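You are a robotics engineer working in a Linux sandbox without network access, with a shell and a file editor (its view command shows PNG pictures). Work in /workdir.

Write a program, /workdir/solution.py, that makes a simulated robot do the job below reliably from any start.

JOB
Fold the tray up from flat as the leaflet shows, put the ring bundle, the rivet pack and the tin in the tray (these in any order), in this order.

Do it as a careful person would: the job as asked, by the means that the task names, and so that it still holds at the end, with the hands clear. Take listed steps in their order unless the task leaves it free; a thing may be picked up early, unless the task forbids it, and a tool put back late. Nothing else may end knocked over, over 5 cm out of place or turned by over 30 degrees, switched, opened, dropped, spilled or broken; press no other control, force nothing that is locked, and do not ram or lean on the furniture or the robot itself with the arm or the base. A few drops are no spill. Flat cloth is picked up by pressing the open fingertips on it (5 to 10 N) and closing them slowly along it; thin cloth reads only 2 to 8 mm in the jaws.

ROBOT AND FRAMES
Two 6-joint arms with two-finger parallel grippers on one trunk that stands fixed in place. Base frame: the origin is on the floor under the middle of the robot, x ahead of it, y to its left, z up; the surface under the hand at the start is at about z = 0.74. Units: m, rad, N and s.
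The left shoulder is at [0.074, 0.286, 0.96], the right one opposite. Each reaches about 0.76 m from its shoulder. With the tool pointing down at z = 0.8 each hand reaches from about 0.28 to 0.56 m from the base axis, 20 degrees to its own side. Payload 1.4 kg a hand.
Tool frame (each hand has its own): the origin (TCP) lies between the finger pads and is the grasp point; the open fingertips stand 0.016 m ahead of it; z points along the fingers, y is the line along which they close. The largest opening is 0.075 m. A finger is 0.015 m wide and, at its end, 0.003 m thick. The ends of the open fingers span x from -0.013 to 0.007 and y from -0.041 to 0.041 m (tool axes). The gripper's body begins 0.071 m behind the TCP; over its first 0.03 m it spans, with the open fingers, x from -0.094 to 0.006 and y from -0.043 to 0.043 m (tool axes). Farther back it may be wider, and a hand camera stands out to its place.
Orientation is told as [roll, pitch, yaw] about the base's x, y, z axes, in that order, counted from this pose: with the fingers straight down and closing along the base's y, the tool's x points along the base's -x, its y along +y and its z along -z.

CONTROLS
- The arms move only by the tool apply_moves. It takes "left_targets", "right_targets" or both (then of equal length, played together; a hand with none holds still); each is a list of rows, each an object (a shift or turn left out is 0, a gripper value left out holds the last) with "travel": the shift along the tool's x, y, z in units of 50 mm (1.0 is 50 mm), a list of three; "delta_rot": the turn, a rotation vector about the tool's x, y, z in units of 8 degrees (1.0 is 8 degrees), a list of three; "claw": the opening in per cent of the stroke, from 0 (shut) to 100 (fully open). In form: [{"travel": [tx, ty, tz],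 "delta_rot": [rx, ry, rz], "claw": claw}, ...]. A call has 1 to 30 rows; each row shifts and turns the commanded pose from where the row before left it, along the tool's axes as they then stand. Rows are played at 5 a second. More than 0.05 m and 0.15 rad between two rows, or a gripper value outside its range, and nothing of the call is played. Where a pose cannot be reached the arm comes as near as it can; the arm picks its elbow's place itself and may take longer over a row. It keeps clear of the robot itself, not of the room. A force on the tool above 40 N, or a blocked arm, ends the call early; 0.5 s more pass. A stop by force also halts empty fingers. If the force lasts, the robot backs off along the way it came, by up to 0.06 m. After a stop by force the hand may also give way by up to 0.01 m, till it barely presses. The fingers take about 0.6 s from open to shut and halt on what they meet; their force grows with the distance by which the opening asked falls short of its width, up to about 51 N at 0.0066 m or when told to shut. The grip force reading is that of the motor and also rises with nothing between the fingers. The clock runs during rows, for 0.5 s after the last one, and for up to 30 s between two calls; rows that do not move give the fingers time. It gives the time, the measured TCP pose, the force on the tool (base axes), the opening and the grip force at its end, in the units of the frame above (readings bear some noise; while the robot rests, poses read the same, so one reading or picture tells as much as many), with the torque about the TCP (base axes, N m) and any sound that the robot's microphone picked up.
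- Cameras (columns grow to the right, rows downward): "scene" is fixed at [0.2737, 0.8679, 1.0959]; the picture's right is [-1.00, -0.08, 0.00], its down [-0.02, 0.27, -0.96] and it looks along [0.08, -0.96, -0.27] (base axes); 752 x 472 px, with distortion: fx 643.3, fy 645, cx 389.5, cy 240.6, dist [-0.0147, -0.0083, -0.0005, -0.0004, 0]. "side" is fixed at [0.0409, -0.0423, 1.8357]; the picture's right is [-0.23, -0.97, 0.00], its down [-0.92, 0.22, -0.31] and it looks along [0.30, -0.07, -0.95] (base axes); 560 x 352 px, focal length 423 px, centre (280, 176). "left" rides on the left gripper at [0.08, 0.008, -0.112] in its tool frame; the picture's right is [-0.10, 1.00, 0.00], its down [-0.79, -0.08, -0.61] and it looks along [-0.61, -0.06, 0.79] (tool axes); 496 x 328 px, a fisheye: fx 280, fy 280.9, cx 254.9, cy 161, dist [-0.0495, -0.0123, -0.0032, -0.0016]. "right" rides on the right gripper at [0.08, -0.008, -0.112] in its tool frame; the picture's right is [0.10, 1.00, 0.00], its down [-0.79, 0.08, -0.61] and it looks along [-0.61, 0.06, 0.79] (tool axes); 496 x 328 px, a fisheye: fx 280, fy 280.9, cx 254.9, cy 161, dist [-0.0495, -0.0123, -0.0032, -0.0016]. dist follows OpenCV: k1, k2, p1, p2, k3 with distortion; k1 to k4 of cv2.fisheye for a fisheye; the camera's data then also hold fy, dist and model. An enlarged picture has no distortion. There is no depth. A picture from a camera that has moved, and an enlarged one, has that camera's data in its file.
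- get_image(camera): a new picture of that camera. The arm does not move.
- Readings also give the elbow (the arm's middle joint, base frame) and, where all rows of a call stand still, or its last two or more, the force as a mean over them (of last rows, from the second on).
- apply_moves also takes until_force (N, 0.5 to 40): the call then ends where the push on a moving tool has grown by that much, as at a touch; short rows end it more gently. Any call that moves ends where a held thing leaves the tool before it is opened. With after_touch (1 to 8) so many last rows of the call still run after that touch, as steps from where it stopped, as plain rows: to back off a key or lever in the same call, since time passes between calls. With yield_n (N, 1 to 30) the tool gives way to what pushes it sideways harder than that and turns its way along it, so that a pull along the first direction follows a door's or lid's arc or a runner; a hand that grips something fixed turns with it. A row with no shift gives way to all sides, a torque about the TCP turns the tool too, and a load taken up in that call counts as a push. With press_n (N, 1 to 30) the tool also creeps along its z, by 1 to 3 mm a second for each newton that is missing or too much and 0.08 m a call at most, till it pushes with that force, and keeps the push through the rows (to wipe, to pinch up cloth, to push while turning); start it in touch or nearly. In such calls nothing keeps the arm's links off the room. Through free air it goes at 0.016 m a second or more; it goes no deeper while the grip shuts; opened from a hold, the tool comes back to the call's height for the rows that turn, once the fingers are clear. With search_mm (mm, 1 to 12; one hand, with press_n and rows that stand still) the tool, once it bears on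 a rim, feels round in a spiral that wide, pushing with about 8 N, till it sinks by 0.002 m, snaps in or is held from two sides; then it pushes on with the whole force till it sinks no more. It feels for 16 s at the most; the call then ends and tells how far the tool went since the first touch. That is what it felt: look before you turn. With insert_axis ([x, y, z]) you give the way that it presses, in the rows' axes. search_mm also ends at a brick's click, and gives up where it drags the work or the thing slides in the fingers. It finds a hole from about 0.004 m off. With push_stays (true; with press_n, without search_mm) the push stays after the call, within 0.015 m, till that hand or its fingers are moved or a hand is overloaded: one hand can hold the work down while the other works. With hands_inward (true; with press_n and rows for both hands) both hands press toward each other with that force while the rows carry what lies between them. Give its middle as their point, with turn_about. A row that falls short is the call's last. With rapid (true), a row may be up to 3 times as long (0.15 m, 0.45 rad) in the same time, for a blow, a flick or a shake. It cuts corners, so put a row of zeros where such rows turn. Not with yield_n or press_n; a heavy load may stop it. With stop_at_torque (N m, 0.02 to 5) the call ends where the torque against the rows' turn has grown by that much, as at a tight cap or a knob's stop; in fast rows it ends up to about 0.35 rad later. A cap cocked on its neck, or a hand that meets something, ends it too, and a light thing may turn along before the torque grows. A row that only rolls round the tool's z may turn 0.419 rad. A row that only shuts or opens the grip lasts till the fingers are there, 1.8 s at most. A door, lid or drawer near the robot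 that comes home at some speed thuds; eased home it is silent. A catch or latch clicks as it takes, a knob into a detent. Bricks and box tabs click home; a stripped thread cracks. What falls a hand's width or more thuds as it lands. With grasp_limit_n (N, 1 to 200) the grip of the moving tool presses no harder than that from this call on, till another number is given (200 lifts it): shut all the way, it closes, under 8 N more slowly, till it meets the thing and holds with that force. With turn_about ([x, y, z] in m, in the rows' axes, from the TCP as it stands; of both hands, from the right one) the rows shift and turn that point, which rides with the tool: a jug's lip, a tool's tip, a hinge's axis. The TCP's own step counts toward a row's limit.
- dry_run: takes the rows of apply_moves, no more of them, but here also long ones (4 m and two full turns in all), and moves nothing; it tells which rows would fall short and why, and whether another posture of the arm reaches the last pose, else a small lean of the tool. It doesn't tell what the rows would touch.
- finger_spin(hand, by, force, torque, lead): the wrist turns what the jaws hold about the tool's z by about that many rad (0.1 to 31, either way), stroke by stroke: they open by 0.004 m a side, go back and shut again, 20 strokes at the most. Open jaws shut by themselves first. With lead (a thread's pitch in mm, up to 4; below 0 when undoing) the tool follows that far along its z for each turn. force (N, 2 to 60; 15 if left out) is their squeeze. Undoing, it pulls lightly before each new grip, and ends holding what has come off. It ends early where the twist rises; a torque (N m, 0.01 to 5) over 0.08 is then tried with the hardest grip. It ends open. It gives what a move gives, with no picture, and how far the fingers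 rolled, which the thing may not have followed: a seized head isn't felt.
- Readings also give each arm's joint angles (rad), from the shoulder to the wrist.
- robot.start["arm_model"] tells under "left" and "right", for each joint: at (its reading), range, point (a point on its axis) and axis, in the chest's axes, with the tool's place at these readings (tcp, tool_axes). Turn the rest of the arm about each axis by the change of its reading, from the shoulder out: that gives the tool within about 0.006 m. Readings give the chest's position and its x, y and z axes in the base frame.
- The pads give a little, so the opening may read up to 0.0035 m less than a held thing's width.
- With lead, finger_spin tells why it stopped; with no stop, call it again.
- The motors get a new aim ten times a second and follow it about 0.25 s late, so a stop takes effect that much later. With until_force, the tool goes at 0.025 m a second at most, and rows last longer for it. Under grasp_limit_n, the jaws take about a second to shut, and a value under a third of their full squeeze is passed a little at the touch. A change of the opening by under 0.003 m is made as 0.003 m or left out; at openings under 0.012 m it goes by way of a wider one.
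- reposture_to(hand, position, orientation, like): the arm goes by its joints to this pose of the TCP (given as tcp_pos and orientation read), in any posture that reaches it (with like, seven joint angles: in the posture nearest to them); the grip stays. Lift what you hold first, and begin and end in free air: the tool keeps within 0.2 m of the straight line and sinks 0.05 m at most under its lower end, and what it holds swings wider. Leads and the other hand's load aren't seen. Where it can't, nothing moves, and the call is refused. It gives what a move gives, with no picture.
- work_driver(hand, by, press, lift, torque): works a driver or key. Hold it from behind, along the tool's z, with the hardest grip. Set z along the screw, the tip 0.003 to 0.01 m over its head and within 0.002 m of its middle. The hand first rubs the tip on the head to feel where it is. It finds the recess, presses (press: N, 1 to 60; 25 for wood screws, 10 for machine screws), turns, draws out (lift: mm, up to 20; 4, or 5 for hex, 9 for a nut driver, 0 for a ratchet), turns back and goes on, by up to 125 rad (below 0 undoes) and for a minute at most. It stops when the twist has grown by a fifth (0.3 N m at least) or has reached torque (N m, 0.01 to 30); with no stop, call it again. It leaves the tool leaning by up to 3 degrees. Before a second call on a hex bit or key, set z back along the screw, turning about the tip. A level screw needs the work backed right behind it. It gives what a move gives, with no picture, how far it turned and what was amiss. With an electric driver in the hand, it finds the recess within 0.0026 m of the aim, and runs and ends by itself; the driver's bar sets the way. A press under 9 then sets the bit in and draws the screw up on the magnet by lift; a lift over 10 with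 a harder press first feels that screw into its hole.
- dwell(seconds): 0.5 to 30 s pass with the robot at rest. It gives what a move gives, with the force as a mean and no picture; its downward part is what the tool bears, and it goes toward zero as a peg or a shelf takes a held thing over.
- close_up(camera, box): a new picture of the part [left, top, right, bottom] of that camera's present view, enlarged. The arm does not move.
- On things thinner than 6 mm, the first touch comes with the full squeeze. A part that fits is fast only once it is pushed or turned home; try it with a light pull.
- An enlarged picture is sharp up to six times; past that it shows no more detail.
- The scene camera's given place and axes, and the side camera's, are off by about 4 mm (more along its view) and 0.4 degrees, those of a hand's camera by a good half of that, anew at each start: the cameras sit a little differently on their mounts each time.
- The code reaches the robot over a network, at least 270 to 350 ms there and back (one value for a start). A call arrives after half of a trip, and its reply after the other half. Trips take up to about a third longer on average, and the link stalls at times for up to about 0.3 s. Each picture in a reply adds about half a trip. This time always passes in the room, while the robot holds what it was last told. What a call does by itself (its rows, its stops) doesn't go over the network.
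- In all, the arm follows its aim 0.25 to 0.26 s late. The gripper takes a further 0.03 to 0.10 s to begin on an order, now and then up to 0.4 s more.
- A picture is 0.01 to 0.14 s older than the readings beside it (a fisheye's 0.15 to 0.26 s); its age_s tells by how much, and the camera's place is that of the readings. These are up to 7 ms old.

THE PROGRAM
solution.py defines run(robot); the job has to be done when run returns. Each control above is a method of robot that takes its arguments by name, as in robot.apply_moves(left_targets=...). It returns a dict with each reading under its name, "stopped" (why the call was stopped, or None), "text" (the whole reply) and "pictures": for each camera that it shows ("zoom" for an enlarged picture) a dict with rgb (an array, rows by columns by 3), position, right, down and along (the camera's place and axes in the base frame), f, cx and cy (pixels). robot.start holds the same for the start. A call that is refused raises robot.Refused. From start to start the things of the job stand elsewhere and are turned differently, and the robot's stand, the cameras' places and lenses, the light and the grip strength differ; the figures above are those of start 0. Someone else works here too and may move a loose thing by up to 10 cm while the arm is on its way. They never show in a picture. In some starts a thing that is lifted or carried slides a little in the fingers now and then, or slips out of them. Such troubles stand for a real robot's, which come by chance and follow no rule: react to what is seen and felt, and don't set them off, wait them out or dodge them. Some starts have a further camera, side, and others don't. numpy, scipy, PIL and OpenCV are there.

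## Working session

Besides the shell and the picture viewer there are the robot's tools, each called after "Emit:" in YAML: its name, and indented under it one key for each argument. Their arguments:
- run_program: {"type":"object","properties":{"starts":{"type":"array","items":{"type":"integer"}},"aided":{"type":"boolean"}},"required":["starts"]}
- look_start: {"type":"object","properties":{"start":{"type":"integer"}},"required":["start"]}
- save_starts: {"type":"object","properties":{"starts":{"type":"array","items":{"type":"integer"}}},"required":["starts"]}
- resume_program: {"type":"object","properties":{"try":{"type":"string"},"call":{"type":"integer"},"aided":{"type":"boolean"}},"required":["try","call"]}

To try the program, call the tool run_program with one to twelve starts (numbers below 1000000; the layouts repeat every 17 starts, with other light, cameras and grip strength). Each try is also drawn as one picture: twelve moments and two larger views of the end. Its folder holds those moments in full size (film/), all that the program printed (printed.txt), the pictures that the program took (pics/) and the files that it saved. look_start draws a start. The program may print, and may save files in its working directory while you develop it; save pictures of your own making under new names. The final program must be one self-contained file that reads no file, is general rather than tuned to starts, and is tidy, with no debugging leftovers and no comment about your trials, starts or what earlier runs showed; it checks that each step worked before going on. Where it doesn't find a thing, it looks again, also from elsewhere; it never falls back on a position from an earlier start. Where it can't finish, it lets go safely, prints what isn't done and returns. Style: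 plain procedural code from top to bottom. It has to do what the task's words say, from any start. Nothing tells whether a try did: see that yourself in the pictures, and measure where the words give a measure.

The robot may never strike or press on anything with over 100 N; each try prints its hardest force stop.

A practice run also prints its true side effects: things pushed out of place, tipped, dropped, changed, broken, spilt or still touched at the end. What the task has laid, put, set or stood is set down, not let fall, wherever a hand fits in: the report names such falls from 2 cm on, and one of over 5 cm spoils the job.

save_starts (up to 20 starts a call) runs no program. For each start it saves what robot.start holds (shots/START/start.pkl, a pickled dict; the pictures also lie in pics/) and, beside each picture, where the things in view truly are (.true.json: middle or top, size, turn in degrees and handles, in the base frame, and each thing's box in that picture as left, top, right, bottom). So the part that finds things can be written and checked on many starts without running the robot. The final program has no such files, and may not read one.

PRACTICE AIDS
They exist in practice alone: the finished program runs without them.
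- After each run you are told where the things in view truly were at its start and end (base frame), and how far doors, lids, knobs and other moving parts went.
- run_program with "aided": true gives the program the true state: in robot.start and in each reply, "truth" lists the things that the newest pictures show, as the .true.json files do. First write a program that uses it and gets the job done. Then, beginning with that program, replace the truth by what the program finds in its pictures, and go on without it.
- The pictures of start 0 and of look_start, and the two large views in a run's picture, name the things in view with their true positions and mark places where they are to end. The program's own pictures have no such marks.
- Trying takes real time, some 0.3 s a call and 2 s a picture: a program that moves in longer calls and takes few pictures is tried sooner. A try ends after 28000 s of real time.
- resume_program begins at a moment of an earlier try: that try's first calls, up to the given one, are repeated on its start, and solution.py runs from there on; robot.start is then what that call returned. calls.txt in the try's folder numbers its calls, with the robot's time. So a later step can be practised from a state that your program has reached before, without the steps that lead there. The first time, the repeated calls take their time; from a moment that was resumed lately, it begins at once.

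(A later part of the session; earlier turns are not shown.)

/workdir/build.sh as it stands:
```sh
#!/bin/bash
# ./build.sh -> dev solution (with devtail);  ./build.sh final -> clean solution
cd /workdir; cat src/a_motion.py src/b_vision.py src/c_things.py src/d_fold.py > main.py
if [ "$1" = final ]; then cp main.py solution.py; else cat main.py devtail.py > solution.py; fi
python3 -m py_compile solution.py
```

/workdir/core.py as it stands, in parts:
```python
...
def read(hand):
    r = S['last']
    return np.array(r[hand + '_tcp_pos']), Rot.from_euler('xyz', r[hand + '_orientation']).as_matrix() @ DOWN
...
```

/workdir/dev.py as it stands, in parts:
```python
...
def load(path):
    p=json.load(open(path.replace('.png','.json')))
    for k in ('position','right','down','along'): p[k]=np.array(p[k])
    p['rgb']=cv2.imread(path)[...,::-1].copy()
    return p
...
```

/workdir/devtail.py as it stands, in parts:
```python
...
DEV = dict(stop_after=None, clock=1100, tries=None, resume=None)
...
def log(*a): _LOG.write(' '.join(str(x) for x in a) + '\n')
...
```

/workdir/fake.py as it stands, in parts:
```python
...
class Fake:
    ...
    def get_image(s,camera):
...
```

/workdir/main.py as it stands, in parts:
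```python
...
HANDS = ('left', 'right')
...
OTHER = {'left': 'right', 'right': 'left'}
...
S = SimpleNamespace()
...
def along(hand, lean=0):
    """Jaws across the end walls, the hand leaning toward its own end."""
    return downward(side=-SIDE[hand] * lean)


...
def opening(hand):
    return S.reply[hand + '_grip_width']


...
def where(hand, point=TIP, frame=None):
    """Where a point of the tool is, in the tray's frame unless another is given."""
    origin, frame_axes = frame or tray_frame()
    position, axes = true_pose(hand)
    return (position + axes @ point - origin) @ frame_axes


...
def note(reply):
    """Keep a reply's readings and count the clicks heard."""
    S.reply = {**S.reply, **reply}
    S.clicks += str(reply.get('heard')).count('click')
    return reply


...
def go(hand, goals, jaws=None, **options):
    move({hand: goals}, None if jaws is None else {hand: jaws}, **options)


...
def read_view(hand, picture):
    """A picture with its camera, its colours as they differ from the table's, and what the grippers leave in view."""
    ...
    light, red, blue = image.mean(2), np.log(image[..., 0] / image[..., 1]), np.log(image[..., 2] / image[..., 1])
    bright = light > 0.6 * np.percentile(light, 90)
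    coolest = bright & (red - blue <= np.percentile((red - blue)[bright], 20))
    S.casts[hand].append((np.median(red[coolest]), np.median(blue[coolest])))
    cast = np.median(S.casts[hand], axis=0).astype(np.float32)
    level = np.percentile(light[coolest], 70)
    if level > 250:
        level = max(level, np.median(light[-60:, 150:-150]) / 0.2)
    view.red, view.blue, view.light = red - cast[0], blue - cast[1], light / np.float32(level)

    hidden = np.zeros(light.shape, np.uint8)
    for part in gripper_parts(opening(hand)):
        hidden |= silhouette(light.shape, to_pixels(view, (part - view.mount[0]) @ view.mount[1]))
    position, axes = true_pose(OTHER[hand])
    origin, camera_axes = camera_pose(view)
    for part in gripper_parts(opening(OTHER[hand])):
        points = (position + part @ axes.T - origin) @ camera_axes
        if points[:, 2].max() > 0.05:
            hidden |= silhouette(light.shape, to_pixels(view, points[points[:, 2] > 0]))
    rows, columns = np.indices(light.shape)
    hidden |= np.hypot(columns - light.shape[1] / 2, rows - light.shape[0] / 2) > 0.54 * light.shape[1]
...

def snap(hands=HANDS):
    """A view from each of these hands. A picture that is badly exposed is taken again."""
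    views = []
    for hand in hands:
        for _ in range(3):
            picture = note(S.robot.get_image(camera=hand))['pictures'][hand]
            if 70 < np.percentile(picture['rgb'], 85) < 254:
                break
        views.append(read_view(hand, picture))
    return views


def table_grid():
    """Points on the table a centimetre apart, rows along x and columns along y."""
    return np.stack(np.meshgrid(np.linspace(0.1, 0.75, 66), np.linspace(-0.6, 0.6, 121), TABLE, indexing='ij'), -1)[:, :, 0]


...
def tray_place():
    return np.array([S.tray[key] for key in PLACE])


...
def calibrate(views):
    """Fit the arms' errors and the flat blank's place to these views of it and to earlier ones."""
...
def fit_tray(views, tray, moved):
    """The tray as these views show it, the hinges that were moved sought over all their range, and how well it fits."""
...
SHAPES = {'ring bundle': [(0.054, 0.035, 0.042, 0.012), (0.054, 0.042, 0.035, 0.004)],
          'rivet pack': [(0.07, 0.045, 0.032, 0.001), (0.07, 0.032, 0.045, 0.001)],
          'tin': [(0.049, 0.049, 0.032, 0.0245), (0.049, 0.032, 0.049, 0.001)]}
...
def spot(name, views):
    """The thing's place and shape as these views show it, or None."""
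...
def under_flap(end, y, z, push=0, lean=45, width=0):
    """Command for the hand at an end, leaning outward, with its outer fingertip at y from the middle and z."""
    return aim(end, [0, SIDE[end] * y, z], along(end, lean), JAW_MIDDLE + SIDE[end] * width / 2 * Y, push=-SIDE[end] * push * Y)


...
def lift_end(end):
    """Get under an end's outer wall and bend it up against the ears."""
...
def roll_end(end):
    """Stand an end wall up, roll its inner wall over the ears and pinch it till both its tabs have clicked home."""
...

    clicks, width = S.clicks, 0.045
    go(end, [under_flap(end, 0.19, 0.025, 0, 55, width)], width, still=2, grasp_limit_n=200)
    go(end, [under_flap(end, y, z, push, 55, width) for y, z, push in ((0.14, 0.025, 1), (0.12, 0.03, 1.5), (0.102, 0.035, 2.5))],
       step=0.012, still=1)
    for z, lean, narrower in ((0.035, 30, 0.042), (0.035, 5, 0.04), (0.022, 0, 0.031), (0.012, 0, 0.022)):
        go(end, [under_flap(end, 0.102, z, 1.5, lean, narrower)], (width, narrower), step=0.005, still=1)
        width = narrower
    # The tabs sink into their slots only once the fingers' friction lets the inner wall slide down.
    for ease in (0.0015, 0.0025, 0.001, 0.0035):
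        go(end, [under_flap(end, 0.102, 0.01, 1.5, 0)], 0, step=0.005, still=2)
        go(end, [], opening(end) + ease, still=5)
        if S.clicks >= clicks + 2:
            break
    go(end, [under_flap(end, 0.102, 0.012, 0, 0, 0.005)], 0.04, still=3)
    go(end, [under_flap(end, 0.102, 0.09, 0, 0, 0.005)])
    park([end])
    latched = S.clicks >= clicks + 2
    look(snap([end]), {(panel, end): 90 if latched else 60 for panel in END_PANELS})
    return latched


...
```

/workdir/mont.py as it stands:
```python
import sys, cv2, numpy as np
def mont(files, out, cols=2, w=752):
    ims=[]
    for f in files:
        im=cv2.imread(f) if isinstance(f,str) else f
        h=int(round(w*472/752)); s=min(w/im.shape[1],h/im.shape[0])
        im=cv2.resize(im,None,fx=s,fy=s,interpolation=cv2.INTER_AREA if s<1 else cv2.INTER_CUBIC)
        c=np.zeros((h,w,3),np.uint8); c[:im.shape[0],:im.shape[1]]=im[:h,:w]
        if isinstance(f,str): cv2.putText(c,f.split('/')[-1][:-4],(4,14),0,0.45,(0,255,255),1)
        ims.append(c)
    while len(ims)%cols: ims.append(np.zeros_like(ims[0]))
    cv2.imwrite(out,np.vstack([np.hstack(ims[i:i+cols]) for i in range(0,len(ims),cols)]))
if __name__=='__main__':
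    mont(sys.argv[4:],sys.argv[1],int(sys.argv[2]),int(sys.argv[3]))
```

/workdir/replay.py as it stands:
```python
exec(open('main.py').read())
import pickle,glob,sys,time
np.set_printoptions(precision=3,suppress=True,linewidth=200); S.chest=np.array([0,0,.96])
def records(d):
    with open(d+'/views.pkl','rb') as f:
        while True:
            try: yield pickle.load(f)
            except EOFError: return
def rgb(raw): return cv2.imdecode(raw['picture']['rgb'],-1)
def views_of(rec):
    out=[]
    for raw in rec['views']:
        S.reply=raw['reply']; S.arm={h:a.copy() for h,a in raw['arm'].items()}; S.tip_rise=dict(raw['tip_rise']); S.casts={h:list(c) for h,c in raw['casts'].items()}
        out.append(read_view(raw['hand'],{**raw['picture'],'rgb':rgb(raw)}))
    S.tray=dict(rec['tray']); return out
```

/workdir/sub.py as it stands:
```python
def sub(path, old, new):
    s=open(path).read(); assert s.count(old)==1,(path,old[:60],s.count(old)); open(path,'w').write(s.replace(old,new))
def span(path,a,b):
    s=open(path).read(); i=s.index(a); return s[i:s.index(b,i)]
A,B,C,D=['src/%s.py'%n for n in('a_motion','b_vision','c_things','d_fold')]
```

View /workdir/pics/m.png

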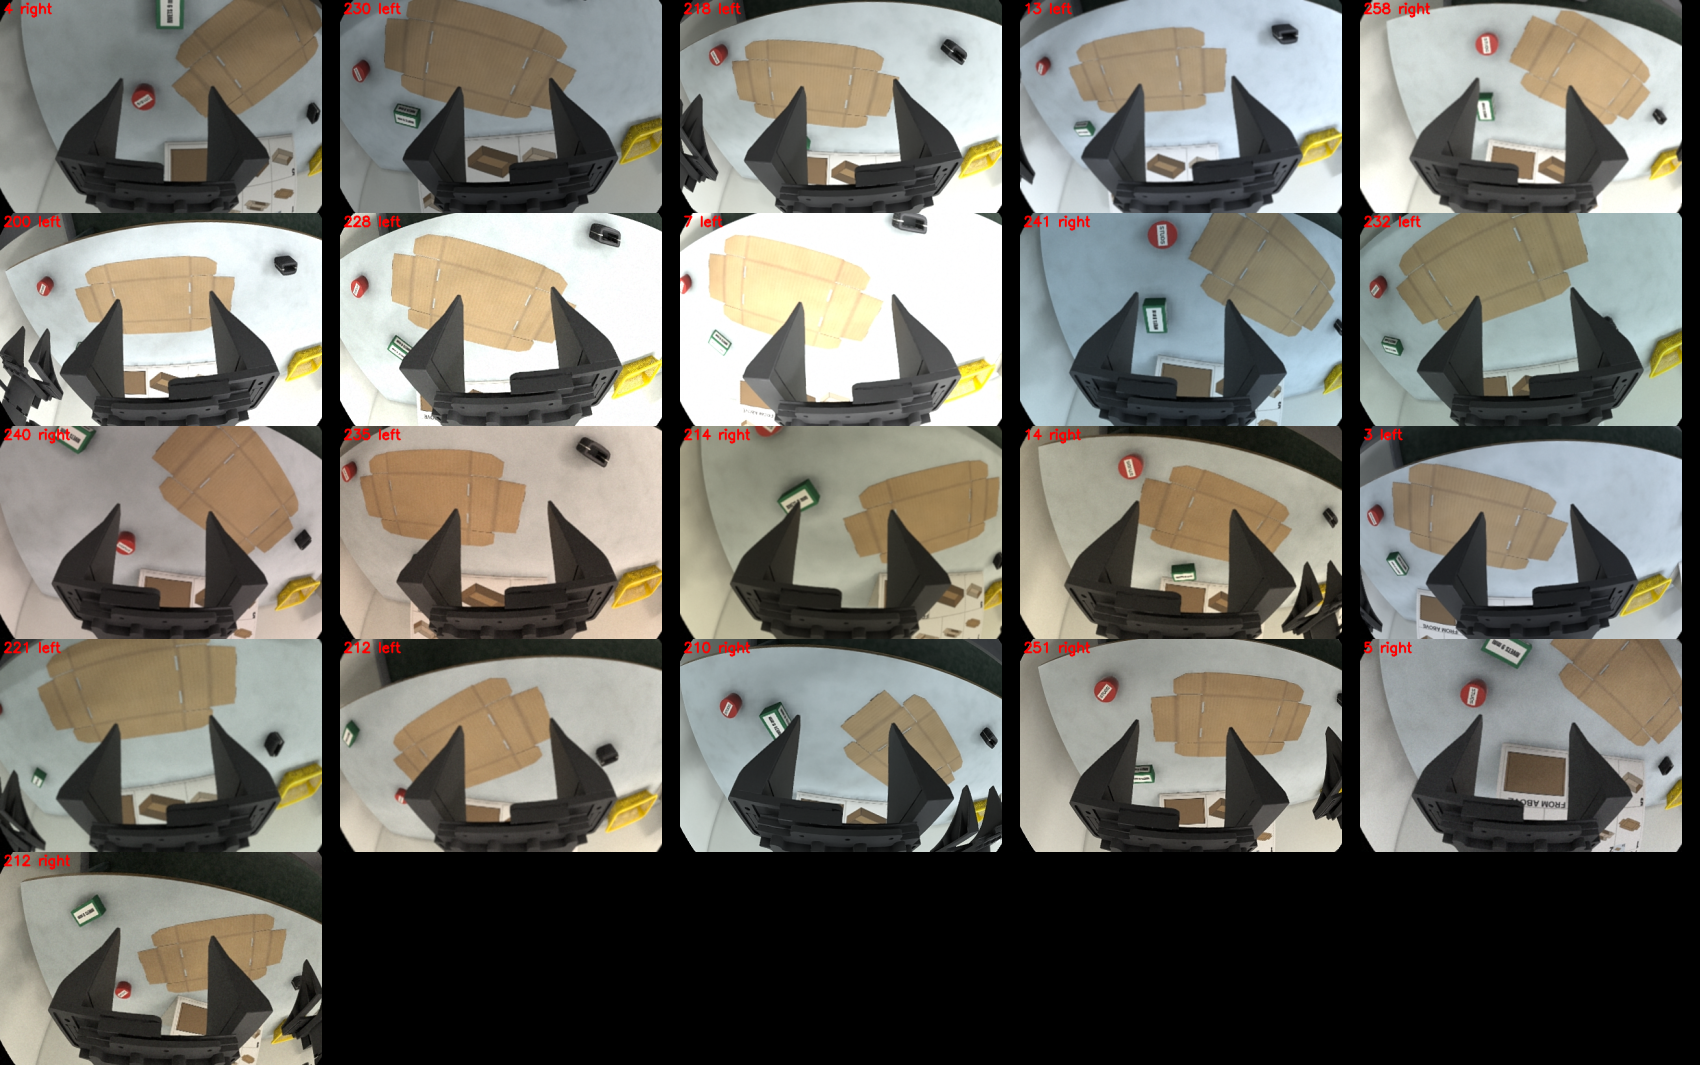

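```bash
cd /workdir; ls runs/055_start7/pics | head -20; ls runs/055_start7/pics | wc -l; cat > t10.py <<'E'
import glob,cv2,numpy as np
fs=sorted(glob.glob('runs/055_start7/pics/*left.png'))
out=[]
for f in fs:
    im=cv2.imread(f); out.append('%s:%.0f'%(f.split('/')[-1][:3],np.median(im[-60:,150:-150])))
print(' '.join(out))
fs=sorted(glob.glob('runs/055_start7/pics/*right.png'))
print(' '.join('%s:%.0f'%(f.split('/')[-1][:3],np.median(cv2.imread(f)[-60:,150:-150])) for f in fs))
E
python3 t10.py; grep -c get_image runs/055_start*/calls.txt
```

```text
000_left.json
000_left.png
000_right.json
000_right.png
000_scene.json
000_scene.png
000_side.json
000_side.png
002_left.json
002_left.png
003_left.json
003_left.png
004_left.json
004_left.png
005_right.json
005_right.png
008_left.json
008_left.png
009_left.json
009_left.png
286
000:84 002:74 003:71 004:76 008:87 009:96 010:93 013:67 014:61 016:65 020:101 021:96 022:112 026:84 027:76 028:82 032:70 033:80 034:75 037:81 039:89 040:79 043:72 044:64 045:67 049:98 051:103 052:92 055:84 057:84 058:84 082:78 083:73 084:80 088:91 089:83 090:90 101:90 102:82 103:85 107:71 108:73 109:73 112:84 113:84 114:77 118:93 119:86 120:90 124:104 125:89 126:98 129:97 130:96 132:98 135:101 136:105 137:104 167:104 168:91 169:99 197:100 198:103 199:96 213:102 214:117 215:93 229:108 230:110 231:103 268:111 269:108 270:91 276:102 278:103 279:106 286:98 287:105 288:103 295:105 296:106 297:104 306:106 307:109 308:110 314:108 315:112 316:102 340:101 341:109 342:95 394:99 395:105 396:104 401:80 402:77 403:70 408:120 409:100 410:102
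000:47 005:43 011:43 017:44 023:47 029:38 035:37 041:45 047:45 053:49 059:38 063:44 073:40 075:37 086:34 091:37 104:36 110:43 115:36 121:40 127:32 133:46 138:46 170:44 200:44 216:45 232:45 237:45 244:46 252:46 258:49 350:46 359:42 365:45 387:48 413:40 418:39 423:50 425:37 429:41 435:53
runs/055_start0/calls.txt:60
runs/055_start11/calls.txt:63
runs/055_start12/calls.txt:66
runs/055_start13/calls.txt:63
runs/055_start15/calls.txt:69
runs/055_start2/calls.txt:62
runs/055_start3/calls.txt:62
runs/055_start4/calls.txt:69
runs/055_start5/calls.txt:60
runs/055_start7/calls.txt:139
runs/055_start8/calls.txt:64
runs/055_start9/calls.txt:63
```

```bash
cd /workdir; python3 mont.py pics/m.png 4 420 runs/055_start7/pics/{022,051,124,136,168,214,230,269,314,341,395,408}_left.png; python3 - <<'E'
import cv2,numpy as np
for n in '022 051 124 136 168 214 230 269 314 341 395 408'.split():
    im=cv2.imread(f'/workdir/runs/055_start7/pics/{n}_left.png')[...,::-1].astype(int)
    m=(im[...,0]>240)&(im[...,0]-im[...,2]>12)&(im[...,2]>100)
    print(n,m.sum(),[np.percentile(im[m],p,axis=0).astype(int).tolist() for p in (10,50,90)])
E
```

```text
022 24730 [[254, 253, 199], [255, 255, 208], [255, 255, 220]]
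051 25186 [[253, 235, 182], [255, 248, 191], [255, 255, 204]]
124 40079 [[253, 238, 184], [255, 254, 198], [255, 255, 210]]
136 29693 [[253, 228, 175], [255, 240, 184], [255, 250, 194]]
168 16041 [[242, 208, 157], [248, 213, 163], [255, 224, 173]]
214 19741 [[252, 216, 166], [255, 253, 195], [255, 255, 205]]
230 15212 [[252, 218, 167], [255, 242, 185], [255, 251, 195]]
269 13858 [[251, 216, 165], [255, 237, 181], [255, 247, 191]]
314 1561 [[244, 208, 158], [253, 217, 166], [255, 250, 229]]
341 1412 [[242, 201, 148], [251, 214, 160], [255, 248, 228]]
395 666 [[249, 213, 160], [255, 232, 179], [255, 255, 235]]
408 4486 [[244, 205, 156], [254, 217, 165], [255, 227, 174]]
```

View /workdir/pics/m.png

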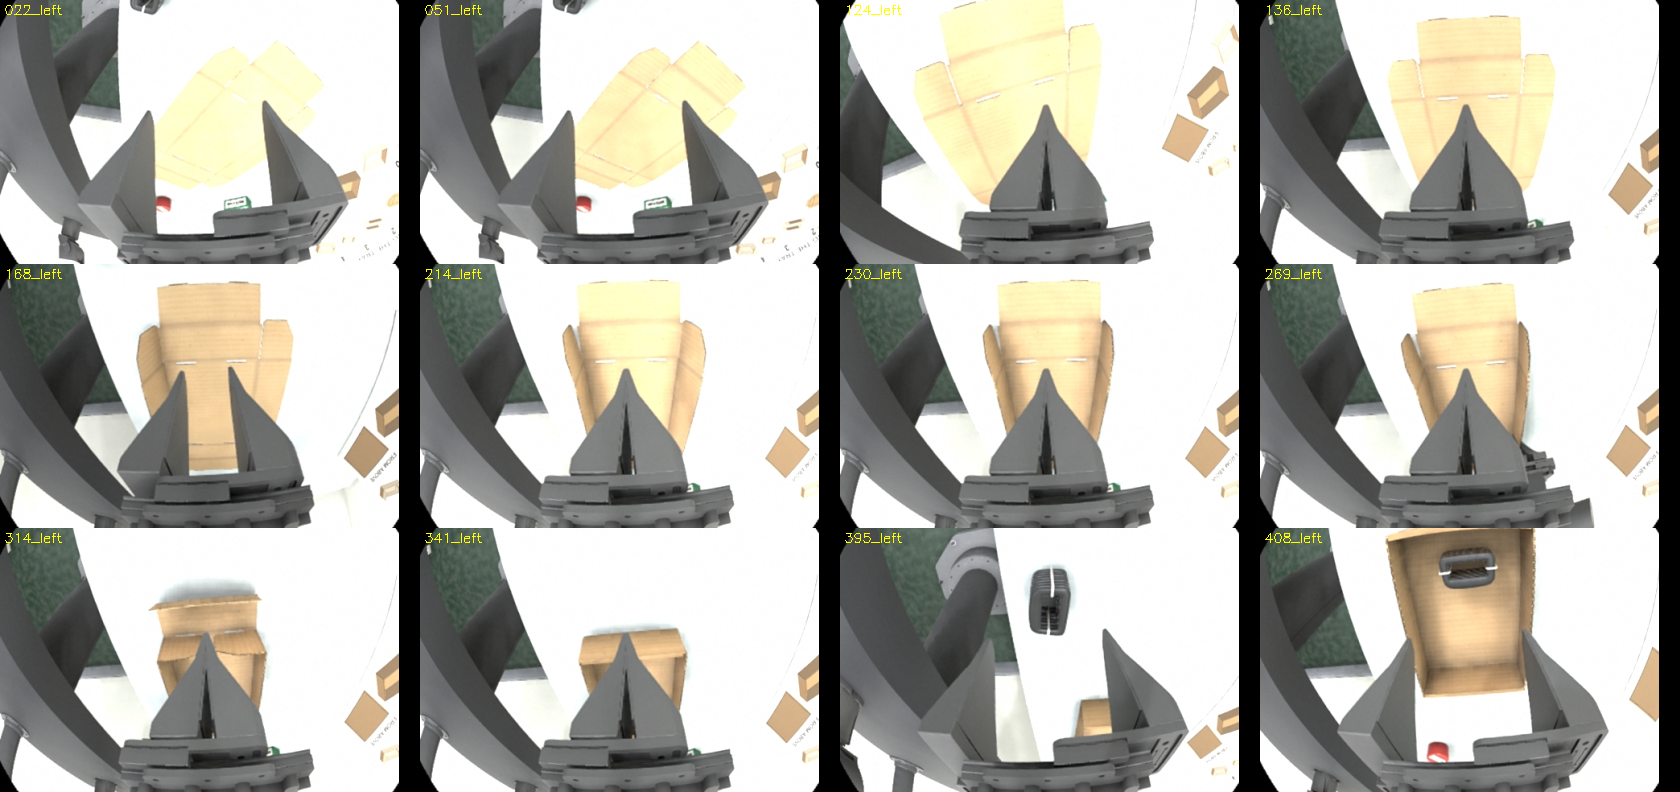

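```bash
cd /workdir; cp main.py main_055.py; python3 - <<'E'
from sub import *
sub(B,"""    view.red, view.blue, view.light = red - cast[0], blue - cast[1], light / np.float32(level)
""","""    view.red, view.blue, view.light = red - cast[0], blue - cast[1], light / np.float32(level)
    # Overexposure clips the card's red first and its green next; both are made up from the blue that is left.
    view.blue = np.where(image[..., 1] > 253, 1.6 * view.blue, view.blue)
    view.red = np.where(image[..., 0] > 253, np.maximum(view.red, -0.6 * view.blue), view.red)
""")
sub(B,span(B,'def snap(','def table_grid'),'''def snap(hands=HANDS):
    return [read_view(hand, note(S.robot.get_image(camera=hand))['pictures'][hand]) for hand in hands]


''')
E
./build.sh; cat > t11.py <<'E'
import sys
exec(open('replay.py').read())
if len(sys.argv)>3: exec(open(sys.argv[3]).read()); S.chest=np.array([0,0,.96])
d,target=sys.argv[1],float(sys.argv[2])
_rgb=rgb
def rgb(raw):
    im=_rgb(raw)
    if not target: return im
    return np.clip(im*(target/base[raw['hand']]),0,255).astype(np.uint8)
recs=list(records(d))
base={h:np.median([np.percentile(_rgb(raw),85) for r in recs for raw in r['views'] if raw['hand']==h]) for h in HANDS}
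casts={h:[] for h in HANDS}; cache={}; S.rounds=[]
def vo(rec):
    out=[]
    for raw in rec['views']:
        key=raw['n'],raw['hand']
        if key not in cache:
            S.reply=raw['reply']; S.arm={h:a.copy() for h,a in raw['arm'].items()}; S.tip_rise=dict(raw['tip_rise']); S.casts=casts
            cache[key]=read_view(raw['hand'],{**raw['picture'],'rgb':rgb(raw)})
        out.append(cache[key])
    S.arm={h:a.copy() for h,a in raw['arm'].items()}; S.tray=dict(rec['tray']); return out
Q=[];E=[];SP=[];CAL=[]
for i,rec in enumerate(recs):
    views=vo(rec)
    if rec['kind']=='cal':
        try: calibrate(views); CAL.append('%.0f,%.0f,%.1f'%tuple((tray_place()-rec['tplace'])*[1000,1000,1]))
        except Snag: CAL.append('FAIL')
        after=next((r for r in recs[i+1:]),None)
    elif rec['kind']=='look':
        ex={**S.tray,**(rec['moved'] or {})}
        t,q=fit_tray(views,ex,list(rec['moved'] or ()))
        Q.append(q); E+=[abs(t[k]-rec['tangles'][k]) for k in (rec['moved'] or ()) if k in rec['tangles'] and k[0] in('wall','ear')]
    else:
        s=spot(rec['name'],views); tr=rec['truth'].get(rec['name'])
        SP.append(rec['name'][:3]+(':none' if not s else ':%.0f/%.2f%s'%(1000*np.linalg.norm(s.place[:2]-tr['centre'][:2]) if tr else -1,s.merit,'' if s.shape==SHAPES[rec['name']][0] else 'LYING')))
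print(d,target,'CAL',*CAL,'| q min %.2f'%min(Q),'ang err max %.0f mean %.1f'%(max(E),np.mean(E)),'|',*SP)
E
(python3 t11.py runs/055_start7 0 main_055.py; python3 t11.py runs/055_start7 0; for g in 0 290 340; do python3 t11.py runs/055_start3 $g; done ) > o1.txt 2>&1 &
(for g in 0 110 260 290 340; do python3 t11.py runs/055_start12 $g; done ) > o2.txt 2>&1; wait; cat o1.txt o2.txt
```

```text
runs/055_start7 0.0 CAL FAIL -12,4,1.1 -11,5,1.0 -8,4,0.5 -13,3,0.3 | q min 0.82 ang err max 4 mean 1.7 | rin:none riv:16/0.49 tin:12/0.59 riv:9/0.91 riv:8/0.94 tin:7/0.82 tin:6/0.87 rin:18/0.90 rin:14/0.85 riv:11/0.93 rin:15/0.72 riv:13/0.92 tin:5/0.80 rin:18/0.69 riv:12/0.93 tin:13/0.85
runs/055_start7 0.0 CAL -12,4,1.0 -13,4,1.1 -12,5,1.0 -9,4,0.5 -12,3,0.3 | q min 0.81 ang err max 4 mean 1.7 | rin:none riv:16/0.49 tin:12/0.59 riv:9/0.91 riv:8/0.94 tin:7/0.82 tin:6/0.87 rin:18/0.90 rin:14/0.85 riv:11/0.93 rin:15/0.72 riv:13/0.92 tin:5/0.80 rin:18/0.69 riv:12/0.93 tin:13/0.85
runs/055_start3 0.0 CAL -15,6,1.7 -13,6,1.7 -14,6,0.8 -13,5,0.9 -16,6,1.0 | q min 0.77 ang err max 3 mean 1.4 | rin:28/0.49 riv:15/0.55 tin:11/0.44 rin:27/0.78 rin:24/0.82 rin:22/0.81 rin:18/0.83 riv:14/0.95 rin:20/0.84 riv:17/0.94 tin:9/0.81 rin:17/0.66 riv:14/0.95 tin:16/0.84
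runs/055_start3 290.0 CAL -11,4,1.5 -10,4,1.4 -10,4,0.6 -9,3,0.7 -14,6,0.9 | q min 0.79 ang err max 3 mean 1.4 | rin:29/0.48 riv:15/0.54 tin:15/0.45 rin:24/0.87 rin:25/0.84 rin:21/0.77 rin:18/0.84 riv:13/0.96 rin:19/0.85 riv:17/0.92 tin:9/0.82 rin:17/0.68 riv:14/0.96 tin:16/0.84
runs/055_start3 340.0 CAL -9,3,1.2 -7,3,1.3 -7,4,0.4 -6,3,0.4 -13,6,0.9 | q min 0.82 ang err max 4 mean 1.6 | rin:28/0.51 riv:15/0.54 tin:16/0.44 rin:24/0.87 rin:25/0.84 rin:25/0.87 rin:18/0.91 riv:13/0.94 rin:18/0.90 riv:16/0.92 tin:9/0.80 rin:17/0.85 riv:14/0.94 tin:15/0.84
runs/055_start12 0.0 CAL -10,-1,-0.2 -9,-0,-0.1 -8,-0,0.7 -6,-1,0.6 -7,-1,-0.3 -8,-1,-0.3 | q min 0.76 ang err max 3 mean 1.2 | rin:3/0.64 riv:11/0.72 tin:12/0.60 riv:7/0.92 riv:7/0.93 tin:0/0.81 tin:2/0.77 rin:9/0.83 rin:9/0.83 riv:6/0.89 rin:6/0.79 riv:7/0.91 tin:3/0.79 rin:8/0.62 riv:5/0.93 tin:4/0.82
runs/055_start12 110.0 CAL -10,-0,-0.2 -9,-0,-0.1 -8,-0,0.7 -6,-1,0.6 -7,-1,-0.3 -8,-1,-0.3 | q min 0.76 ang err max 3 mean 1.2 | rin:3/0.64 riv:11/0.72 tin:12/0.60 riv:7/0.91 riv:7/0.94 tin:0/0.81 tin:2/0.77 rin:9/0.83 rin:9/0.83 riv:6/0.91 rin:6/0.80 riv:7/0.91 tin:4/0.79 rin:7/0.61 riv:6/0.93 tin:5/0.82
runs/055_start12 260.0 CAL -10,-0,-0.2 -8,0,-0.1 -8,0,0.7 -6,-1,0.6 -7,-1,-0.3 -8,-0,-0.3 | q min 0.75 ang err max 3 mean 1.2 | rin:2/0.65 riv:11/0.72 tin:12/0.61 riv:6/0.92 riv:7/0.94 tin:0/0.81 tin:3/0.78 rin:8/0.80 rin:9/0.83 riv:6/0.91 rin:8/0.78 riv:7/0.92 tin:4/0.79 rin:10/0.61 riv:6/0.93 tin:5/0.82
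runs/055_start12 290.0 CAL -10,-0,-0.2 -8,0,-0.1 -8,0,0.7 -6,-1,0.6 -6,-1,-0.3 -7,-1,-0.3 | q min 0.76 ang err max 3 mean 1.2 | rin:2/0.68 riv:11/0.72 tin:13/0.60 riv:7/0.93 riv:7/0.94 tin:0/0.81 tin:3/0.77 rin:9/0.86 rin:9/0.82 riv:6/0.91 rin:7/0.80 riv:7/0.92 tin:5/0.78 rin:9/0.61 riv:6/0.93 tin:5/0.83
runs/055_start12 340.0 CAL -9,0,-0.1 -8,1,-0.0 -7,1,0.8 -6,-0,0.7 -6,-1,-0.2 -7,-0,-0.3 | q min 0.76 ang err max 3 mean 1.2 | rin:2/0.68 riv:11/0.72 tin:11/0.58 riv:7/0.93 riv:8/0.96 tin:1/0.79 tin:3/0.76 rin:9/0.86 rin:8/0.84 riv:7/0.90 rin:6/0.82 riv:7/0.92 tin:5/0.77 rin:7/0.63 riv:5/0.94 tin:5/0.80
```

```bash
cd /workdir; python3 - <<'E'
from sub import *
sub(D,span(D,"    # The tabs sink into their slots only once","    go(end, [under_flap(end, 0.102, 0.012, 0, 0, 0.005)], 0.04"),
'''    # The tabs sink into their slots only under a grip so light that the fingers slide down the wall and draw it along.
    high, low = (under_flap(end, 0.102, z, 1.5, 0) for z in (0.03, 0.004))
    for ease in (0.0008, 0, 0.0015, -0.0005, 0.0023, None):
        go(end, [low], 0, step=0.005, still=2)
        if ease is None or S.clicks >= clicks + 2:
            break
        tight = opening(end)
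        go(end, [], tight + 0.005, still=2)
        go(end, [high], step=0.012)
        go(end, [high, high, low], tight + ease, step=0.005, still=1)
''')
E
cat > devcfg.py <<'E'
DEV.update(clock=1000, tries=4)
def _res(robot):
    import glob
    S.__dict__.update(pickle.load(open('/workdir/runs/055_start8/state_207.pkl','rb')), robot=robot, reply=robot.start, rounds=[])
    log(roll_end('left'))
DEV['resume']=_res
E
./build.sh; sed -n 205,209p runs/055_start8/calls.txt; ls runs/055_start8/state_2*
```

```text
205 470.6 s apply_moves
206 472.7 s apply_moves
207 473.1 s get_image
208 479.3 s apply_moves
209 480.8 s apply_moves
runs/055_start8/state_201.pkl
runs/055_start8/state_207.pkl
runs/055_start8/state_231.pkl
runs/055_start8/state_249.pkl
runs/055_start8/state_266.pkl
runs/055_start8/state_272.pkl
runs/055_start8/state_293.pkl
```

Emit:
resume_program:
  try: "055_start8"
  call: 207
  aided: true

```text
start 8: the program ran to its end; ended at 524 s after 21 calls; force stops 0; side effects: kit tray back is still touched; picture: runs/059_start8/film.png
truly, at the start (base frame, m): tray middle [0.48, -0.013, 0.741], turned 110.0 degrees; ring bundle middle [0.528, 0.342, 0.761], turned 106.0 degrees; tray inside top [0.476, -0.014, 0.742], turned 110.0 degrees; rivet pack middle [0.379, -0.35, 0.756], turned -60.0 degrees; tin middle [0.631, -0.267, 0.756], turned 141.0 degrees; tray right back ear middle [0.352, 0.077, 0.741], turned to 0.0 degrees (shut 90.0, open 0.0); tray left back ear middle [0.438, -0.164, 0.741], turned to 0.0 degrees (shut 90.0, open 0.0); tray right inner wall middle [0.418, 0.16, 0.741], turned to 0.0 degrees (shut 90.0, open 0.0); tray right wall top middle [0.428, 0.133, 0.741], turned to 0.0 degrees (shut 90.0,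 open 0.0); tray right outer wall middle [0.437, 0.107, 0.741], turned to 0.0 degrees (shut 90.0, open 0.0); tray back wall middle [0.393, -0.044, 0.741], turned to 0.0 degrees (shut 90.0, open 0.0); tray left outer wall middle [0.523, -0.132, 0.741], turned to 0.0 degrees (shut 90.0, open 0.0); tray left wall top middle [0.532, -0.159, 0.741], turned to 0.0 degrees (shut 90.0, open 0.0); tray left inner wall middle [0.542, -0.185, 0.741], turned to 0.0 degrees (shut 90.0, open 0.0); tray right front ear middle [0.522, 0.138, 0.741], turned to 0.0 degrees (shut 90.0, open 0.0); tray left front ear middle [0.608, -0.103, 0.741], turned to 0.0 degrees (shut 90.0, open 0.0)
truly, at the end (base frame, m): tray middle [0.426, -0.011, 0.741], turned 87.0 degrees; ring bundle middle [0.48, 0.381, 0.761], turned 106.0 degrees; tray inside top [0.422, -0.011, 0.742], turned 87.0 degrees; rivet pack middle [0.379, -0.35, 0.756], turned -60.0 degrees; tin middle [0.631, -0.267, 0.756], turned 141.0 degrees; tray left back ear middle [0.381, -0.119, 0.766], turned to 65.3 degrees (shut 90.0, open 0.0); tray back wall middle [0.36, -0.007, 0.767], turned to 89.1 degrees (shut 90.0, open 0.0); tray left outer wall middle [0.42, -0.138, 0.741], turned to 0.3 degrees (shut 90.0, open 0.0); tray left wall top middle [0.418, -0.166, 0.741], turned to 0.1 degrees (shut 90.0, open 0.0); tray left front ear middle [0.459, -0.111, 0.767], turned to 90.1 degrees (shut 90.0, open 0.0); tray left inner wall middle [0.417, -0.194, 0.742], turned to -0.0 degrees (shut 90.0, open 0.0); tray right wall top middle [0.432, 0.088, 0.793], turned to 90.0 degrees (shut 90.0, open 0.0); tray right outer wall middle [0.432, 0.09, 0.767], turned to 89.5 degrees (shut 90.0, open 0.0); tray front wall middle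 [0.494, -0.014, 0.767], turned to 87.0 degrees (shut 90.0, open 0.0); tray right inner wall middle [0.431, 0.086, 0.767], turned to 90.5 degrees (shut 90.0, open 0.0); tray right back ear middle [0.395, 0.09, 0.766], turned to 89.6 degrees (shut 90.0, open 0.0)
truly, parts that move: tray right back ear turns from 90 (shut) to 0 (open) degrees: 0 at the start, -31.7 to 167.5 on the way, 89.6 at the end; tray left back ear turns from 90 (shut) to 0 (open) degrees: 0 at the start, -31.6 to 124.8 on the way, 65.3 at the end; tray right inner wall turns from 90 (shut) to 0 (open) degrees: 0 at the start, 0 to 105.1 on the way, 90.5 at the end; tray right wall top turns from 90 (shut) to 0 (open) degrees: 0 at the start, 0 to 134.5 on the way, 90 at the end; tray right outer wall turns from 90 (shut) to 0 (open) degrees: 0 at the start, 0 to 90.5 on the way, 89.5 at the end; tray back wall turns from 90 (shut) to 0 (open) degrees: 0 at the start, 0 to 152.2 on the way, 89.1 at the end; tray left outer wall turns from 90 (shut) to 0 (open) degrees: 0 at the start, 0 to 5.5 on the way, 0.3 at the end; tray left wall top turns from 90 (shut) to 0 (open) degrees: 0 at the start, 0 to 0.1 on the way, 0.1 at the end
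```

```bash
cd /workdir; tail -16 runs/059_start8/log.txt | sed 's/EnL.*OL/OL/' | cut -c1-200
```

```text
 494 #8 roll_end:1275    l[0 89 50] F[3 3 -2] w46 e10 Wn=89 Wf=86 OL=87 TL=71 IL=3 @426 -10 -3.0  
 498 #9 roll_end:1278    l[-0 82 44] F[0 2 -0] w42 e7 Wn=89 Wf=86 OL=90 TL=91 IL=4 @426 -10 -3.0  
 502 #10 roll_end:1278    l[0 80 39] F[-1 2 1] w40 e7 Wn=89 Wf=86 OL=90 TL=104 IL=12 @426 -10 -3.0  
 504 #11 roll_end:1278    l[1 84 31] F[-2 3 3] w31 e10 Wn=89 Wf=86 OL=90 TL=105 IL=30 @426 -10 -3.0  
 506 #12 roll_end:1278    l[2 89 21] F[-1 2 3] w21 e10 Wn=89 Wf=86 OL=90 TL=104 IL=53 @426 -10 -3.0  
 508 #13 roll_end:1283    l[3 96 21] F[4 -2 7] w6 e16 Wn=89 Wf=86 OL=90 TL=75 IL=105 @427 -11 -3.0  
 510 #14 roll_end:1287    l[6 94 7] F[2 -1 2] w11 e3 Wn=89 Wf=87 OL=90 TL=89 IL=90 @427 -11 -3.0 HEARD click, click 
 511 #15 roll_end:1288    l[1 96 26] F[4 -2 -3] w11 e6 Wn=89 Wf=87 OL=90 TL=89 IL=90 @427 -11 -3.0  
 515 #16 roll_end:1289    l[4 96 7] F[0 1 1] w6 e3 Wn=89 Wf=87 OL=90 TL=90 IL=91 @426 -11 -3.0  
 516 #17 roll_end:1283    l[4 96 7] F[-1 1 1] w6 e3 Wn=89 Wf=87 OL=90 TL=90 IL=91 @426 -11 -3.0  
 518 #18 roll_end:1290    l[-1 101 8] F[-1 1 -0] w40 e5 Wn=89 Wf=87 OL=90 TL=90 IL=90 @426 -11 -3.0  
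 520 #19 roll_end:1291    l[-2 100 83] F[-7 4 -1] w40 e8 Wn=89 OL=90 TL=90 IL=90 @426 -11 -3.0  
 524 #20 park:281         l[-7 194 136] F[2 -1 -1] w0 e5 Wn=89 Wf=87 OL=90 TL=90 IL=90 @426 -11 -3.0  
  LOOK roll_end:1294 q 1.00 415 -6 -1.9 Wn=87 Wf=86 OL=90 TL=90 IL=90
True
END clock 524 real 212 cpu 2 home 0.416
```

```bash
cd /workdir; cat > devcfg.py <<'E'
DEV.update(clock=1000, tries=4)
def roll_x(end='left'):
    holder = OTHER[end]
    before = where(holder)
    lift_end(end)
    S.tray['y'] += where(holder)[1] - before[1]
    clicks, width = S.clicks, 0.045
    go(end, [under_flap(end, 0.19, 0.025, 0, 55, width)], width, still=2, grasp_limit_n=200)
    go(end, [under_flap(end, y, z, push, 55, width) for y, z, push in ((0.14, 0.025, 1), (0.12, 0.03, 1.5), (0.102, 0.035, 2.5))],
       step=0.012, still=1)
    for z, lean, narrower in ((0.035, 30, 0.042), (0.035, 5, 0.04), (0.022, 0, 0.031), (0.012, 0, 0.022)):
        go(end, [under_flap(end, 0.102, z, 1.5, lean, narrower)], (width, narrower), step=0.005, still=1)
        width = narrower
    high, low = (under_flap(end, 0.102, z, 1.5, 0) for z in (0.03, 0.004))
    go(end, [under_flap(end, 0.102, 0.022, 1.5, 0)], 0, step=0.005, still=2)
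    tight = opening(end)
    go(end, [], tight + 0.005, still=2)
    for ease in (0.0008, 0, 0.0015):
        if S.clicks >= clicks + 2: break
        go(end, [high], tight + 0.005, step=0.012)
        go(end, [high, high, low], tight + ease, step=0.005, still=1)
        go(end, [], 0, still=2)
def _res(robot):
    S.__dict__.update(pickle.load(open('/workdir/runs/055_start8/state_207.pkl','rb')), robot=robot, reply=robot.start, rounds=[])
    log(roll_x('left'))
DEV['resume']=_res
E
./build.sh
```

```text
(no output)
```

Emit:
resume_program:
  try: "055_start8"
  call: 207
  aided: true

```text
start 8: the program ran to its end; ended at 516 s after 18 calls; force stops 0; side effects: kit tray back is still touched; kit tray right side is still touched; kit tray right inner is still touched; picture: runs/060_start8/film.png
truly, at the start (base frame, m): tray middle [0.48, -0.013, 0.741], turned 110.0 degrees; ring bundle middle [0.528, 0.342, 0.761], turned 106.0 degrees; tray inside top [0.476, -0.014, 0.742], turned 110.0 degrees; rivet pack middle [0.379, -0.35, 0.756], turned -60.0 degrees; tin middle [0.631, -0.267, 0.756], turned 141.0 degrees; tray right back ear middle [0.352, 0.077, 0.741], turned to 0.0 degrees (shut 90.0, open 0.0); tray left back ear middle [0.438, -0.164, 0.741], turned to 0.0 degrees (shut 90.0, open 0.0); tray right inner wall middle [0.418, 0.16, 0.741], turned to 0.0 degrees (shut 90.0, open 0.0); tray right wall top middle [0.428, 0.133, 0.741], turned to 0.0 degrees (shut 90.0, open 0.0); tray right outer wall middle [0.437, 0.107, 0.741], turned to 0.0 degrees (shut 90.0, open 0.0); tray back wall middle [0.393, -0.044, 0.741], turned to 0.0 degrees (shut 90.0, open 0.0); tray left outer wall middle [0.523, -0.132, 0.741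], turned to 0.0 degrees (shut 90.0, open 0.0); tray left wall top middle [0.532, -0.159, 0.741], turned to 0.0 degrees (shut 90.0, open 0.0); tray left inner wall middle [0.542, -0.185, 0.741], turned to 0.0 degrees (shut 90.0, open 0.0); tray right front ear middle [0.522, 0.138, 0.741], turned to 0.0 degrees (shut 90.0, open 0.0); tray left front ear middle [0.608, -0.103, 0.741], turned to 0.0 degrees (shut 90.0, open 0.0)
truly, at the end (base frame, m): tray middle [0.428, -0.011, 0.741], turned 87.0 degrees; ring bundle middle [0.48, 0.381, 0.761], turned 106.0 degrees; tray inside top [0.424, -0.011, 0.742], turned 87.0 degrees; rivet pack middle [0.379, -0.35, 0.756], turned -60.0 degrees; tin middle [0.631, -0.267, 0.756], turned 141.0 degrees; tray right outer wall middle [0.433, 0.09, 0.767], turned to 89.5 degrees (shut 90.0, open 0.0); tray right inner wall middle [0.433, 0.086, 0.768], turned to 92.2 degrees (shut 90.0, open 0.0); tray right wall top middle [0.433, 0.088, 0.793], turned to 88.3 degrees (shut 90.0, open 0.0); tray right front ear middle [0.471, 0.086, 0.767], turned to 89.6 degrees (shut 90.0, open 0.0); tray right back ear middle [0.396, 0.09, 0.766], turned to 89.6 degrees (shut 90.0, open 0.0); tray left back ear middle [0.382, -0.119, 0.767], turned to 65.3 degrees (shut 90.0, open 0.0); tray back wall middle [0.361, -0.007, 0.767], turned to 88.9 degrees (shut 90.0, open 0.0); tray left outer wall middle [0.421, -0.138, 0.742], turned to 0.3 degrees (shut 90.0, open 0.0); tray left wall top middle [0.42, -0.166, 0.742], turned to 0.1 degrees (shut 90.0, open 0.0); tray left front ear middle [0.461, -0.111, 0.768], turned to 90.1 degrees (shut 90.0, open 0.0); tray front wall middle [0.495, -0.014, 0.767], turned to 87.1 degrees (shut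 90.0, open 0.0)
truly, parts that move: tray right back ear turns from 90 (shut) to 0 (open) degrees: 0 at the start, 0 to 90.1 on the way, 89.6 at the end; tray left back ear turns from 90 (shut) to 0 (open) degrees: 0 at the start, 0 to 65.3 on the way, 65.3 at the end; tray right inner wall turns from 90 (shut) to 0 (open) degrees: 0 at the start, 0 to 107 on the way, 92.2 at the end; tray right wall top turns from 90 (shut) to 0 (open) degrees: 0 at the start, 0 to 104.6 on the way, 88.3 at the end; tray right outer wall turns from 90 (shut) to 0 (open) degrees: 0 at the start, 0 to 90.5 on the way, 89.5 at the end; tray back wall turns from 90 (shut) to 0 (open) degrees: 0 at the start, 0 to 91.5 on the way, 88.9 at the end; tray left outer wall turns from 90 (shut) to 0 (open) degrees: 0 at the start, 0 to 4 on the way, 0.3 at the end; tray left wall top turns from 90 (shut) to 0 (open) degrees: 0 at the start, 0 to 0.1 on the way, 0.1 at the end
```

```bash
cd /workdir; tail -n +11 $(ls -d runs/* | tail -1)/log.txt | sed 's/EnL.*OL/OL/' | cut -c1-200
```

```text
 504 #11 roll_x:12        l[2 83 31] F[-2 2 4] w31 e10 Wn=89 Wf=86 OL=90 TL=105 IL=29 @427 -10 -3.0  
 506 #12 roll_x:12        l[2 88 22] F[4 -2 2] w21 e10 Wn=89 Wf=86 OL=90 TL=104 IL=53 @427 -10 -3.0  
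 508 #13 roll_x:15        l[3 96 23] F[3 -2 2] w6 e2 Wn=89 Wf=86 OL=90 TL=73 IL=107 @427 -11 -3.0  
 510 #14 roll_x:17        l[3 95 23] F[0 -0 0] w11 e2 Wn=89 Wf=86 OL=89 TL=80 IL=93 @427 -10 -3.0  
 511 #15 roll_x:20        l[2 95 24] F[1 -1 -2] w11 e8 Wn=89 Wf=86 OL=89 TL=80 IL=93 @427 -10 -3.0  
 512 #16 roll_x:21        l[2 97 24] F[6 -2 0] w8 e0 Wn=89 Wf=86 OL=90 TL=74 IL=103 @428 -9 -3.0  STOP stopped in row 2 (left hand): the held thing left the tool; the commanded pose is now the measure
 514 #17 roll_x:21        l[4 96 15] F[-1 1 3] w6 e10 Wn=89 Wf=87 OL=90 TL=88 IL=92 @428 -11 -3.0 HEARD click, click 
 516 #18 roll_x:22        l[4 96 14] F[-0 0 4] w6 e10 Wn=89 Wf=87 OL=90 TL=88 IL=92 @428 -11 -3.0  
None
END clock 516 real 168 cpu 1 home 0.416
```

```bash
cd /workdir
cat > t12.py <<'E'
exec(open('replay.py').read())
for d in sorted(glob.glob('runs/%s_start*'%sys.argv[1])):
    last={}; out=[]
    for rec in records(d):
        for n in SHAPES:
            t=rec['truth'].get(n)
            if not t: continue
            p=np.array(t['centre'][:2])
            if n in last and np.linalg.norm(p-last[n][0])>0.004: out.append('%s #%d-%d (%d,%d)->(%d,%d)'%(n[:3],last[n][1],rec['n'],*last[n][0]*1000,*p*1000))
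            last[n]=p,rec['n']
    print(d[5:],' | '.join(out))
E
python3 t12.py 055; grep -h -o 'HEARD.*' runs/055_*/log.txt | sort | uniq -c
```

```text
055_start0 rin #18-25 (479,303)->(438,391) | rin #265-269 (438,391)->(385,56) | riv #277-281 (542,-419)->(382,-56) | riv #281-286 (382,-56)->(383,-51) | tin #288-292 (258,-441)->(383,6)
055_start11 riv #18-25 (510,-345)->(457,-364) | tin #27-34 (318,-252)->(310,-384) | rin #290-294 (554,272)->(395,52) | rin #294-299 (395,52)->(399,49) | riv #302-306 (457,-364)->(399,-60) | riv #306-311 (399,-60)->(402,-54) | tin #313-317 (310,-384)->(402,-5)
055_start12 riv #18-25 (457,-263)->(399,-354) | tin #27-34 (531,-59)->(315,-258) | rin #288-292 (400,445)->(404,55) | rin #292-297 (404,55)->(409,53) | riv #300-304 (399,-354)->(409,-56) | riv #304-309 (409,-56)->(408,-51) | tin #311-315 (315,-258)->(409,1)
055_start13 rin #18-25 (335,347)->(302,353) | tin #28-35 (340,-293)->(295,-297) | rin #270-274 (302,353)->(391,54) | riv #283-291 (609,-258)->(503,-358) | riv #291-295 (503,-358)->(388,-59) | riv #295-300 (388,-59)->(386,-53) | tin #302-306 (295,-297)->(385,-1)
055_start15 riv #18-25 (502,-309)->(439,-368) | tin #27-34 (305,-348)->(395,-450) | rin #305-313 (272,271)->(323,386) | rin #313-317 (323,386)->(391,55) | riv #325-329 (439,-368)->(392,-54) | riv #329-334 (392,-54)->(394,-50) | tin #336-340 (395,-450)->(391,-4) | tin #340-345 (391,-4)->(393,1)
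055_start2 rin #18-25 (502,291)->(473,390) | rin #268-272 (473,390)->(389,59) | riv #280-284 (312,-336)->(391,-50) | riv #284-289 (391,-50)->(390,-45) | tin #291-295 (560,-231)->(388,7)
055_start3 rin #18-26 (510,224)->(504,379) | rin #279-283 (504,379)->(403,53) | rin #283-289 (403,53)->(408,50) | riv #292-296 (505,-351)->(404,-58) | riv #296-301 (404,-58)->(405,-52) | tin #303-307 (333,-338)->(408,-6)
055_start4 rin #18-25 (453,220)->(310,268) | riv #28-35 (262,-243)->(328,-347) | tin #37-44 (445,-281)->(418,-392) | rin #288-292 (310,268)->(392,53) | rin #292-297 (392,53)->(398,53) | riv #300-304 (328,-347)->(401,-52) | tin #311-318 (418,-392)->(403,-268) | tin #321-325 (403,-268)->(400,-3)
055_start5 rin #266-270 (533,250)->(372,55) | riv #278-282 (279,-281)->(367,-57) | riv #282-287 (367,-57)->(370,-52) | tin #289-293 (370,-338)->(371,2)
055_start7 riv #53-60 (551,-197)->(529,-360) | tin #62-70 (341,-244)->(316,-324) | rin #348-354 (291,310)->(404,54) | rin #354-361 (404,54)->(411,50) | riv #364-368 (529,-360)->(412,-61) | riv #368-373 (412,-61)->(410,-57) | tin #375-379 (316,-324)->(406,-10)
055_start8 rin #20-27 (528,342)->(480,381) | rin #296-300 (480,381)->(427,50) | rin #300-305 (427,50)->(434,47) | riv #308-312 (379,-350)->(431,-61) | riv #312-317 (431,-61)->(429,-57) | tin #319-323 (631,-267)->(429,2)
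055_start9 riv #18-25 (498,-154)->(513,-336) | rin #267-275 (230,241)->(293,329) | rin #275-279 (293,329)->(395,68) | riv #287-291 (513,-336)->(402,-42) | riv #291-296 (402,-42)->(404,-37) | tin #298-302 (339,-240)->(399,17)
     24 HEARD click, click 
```

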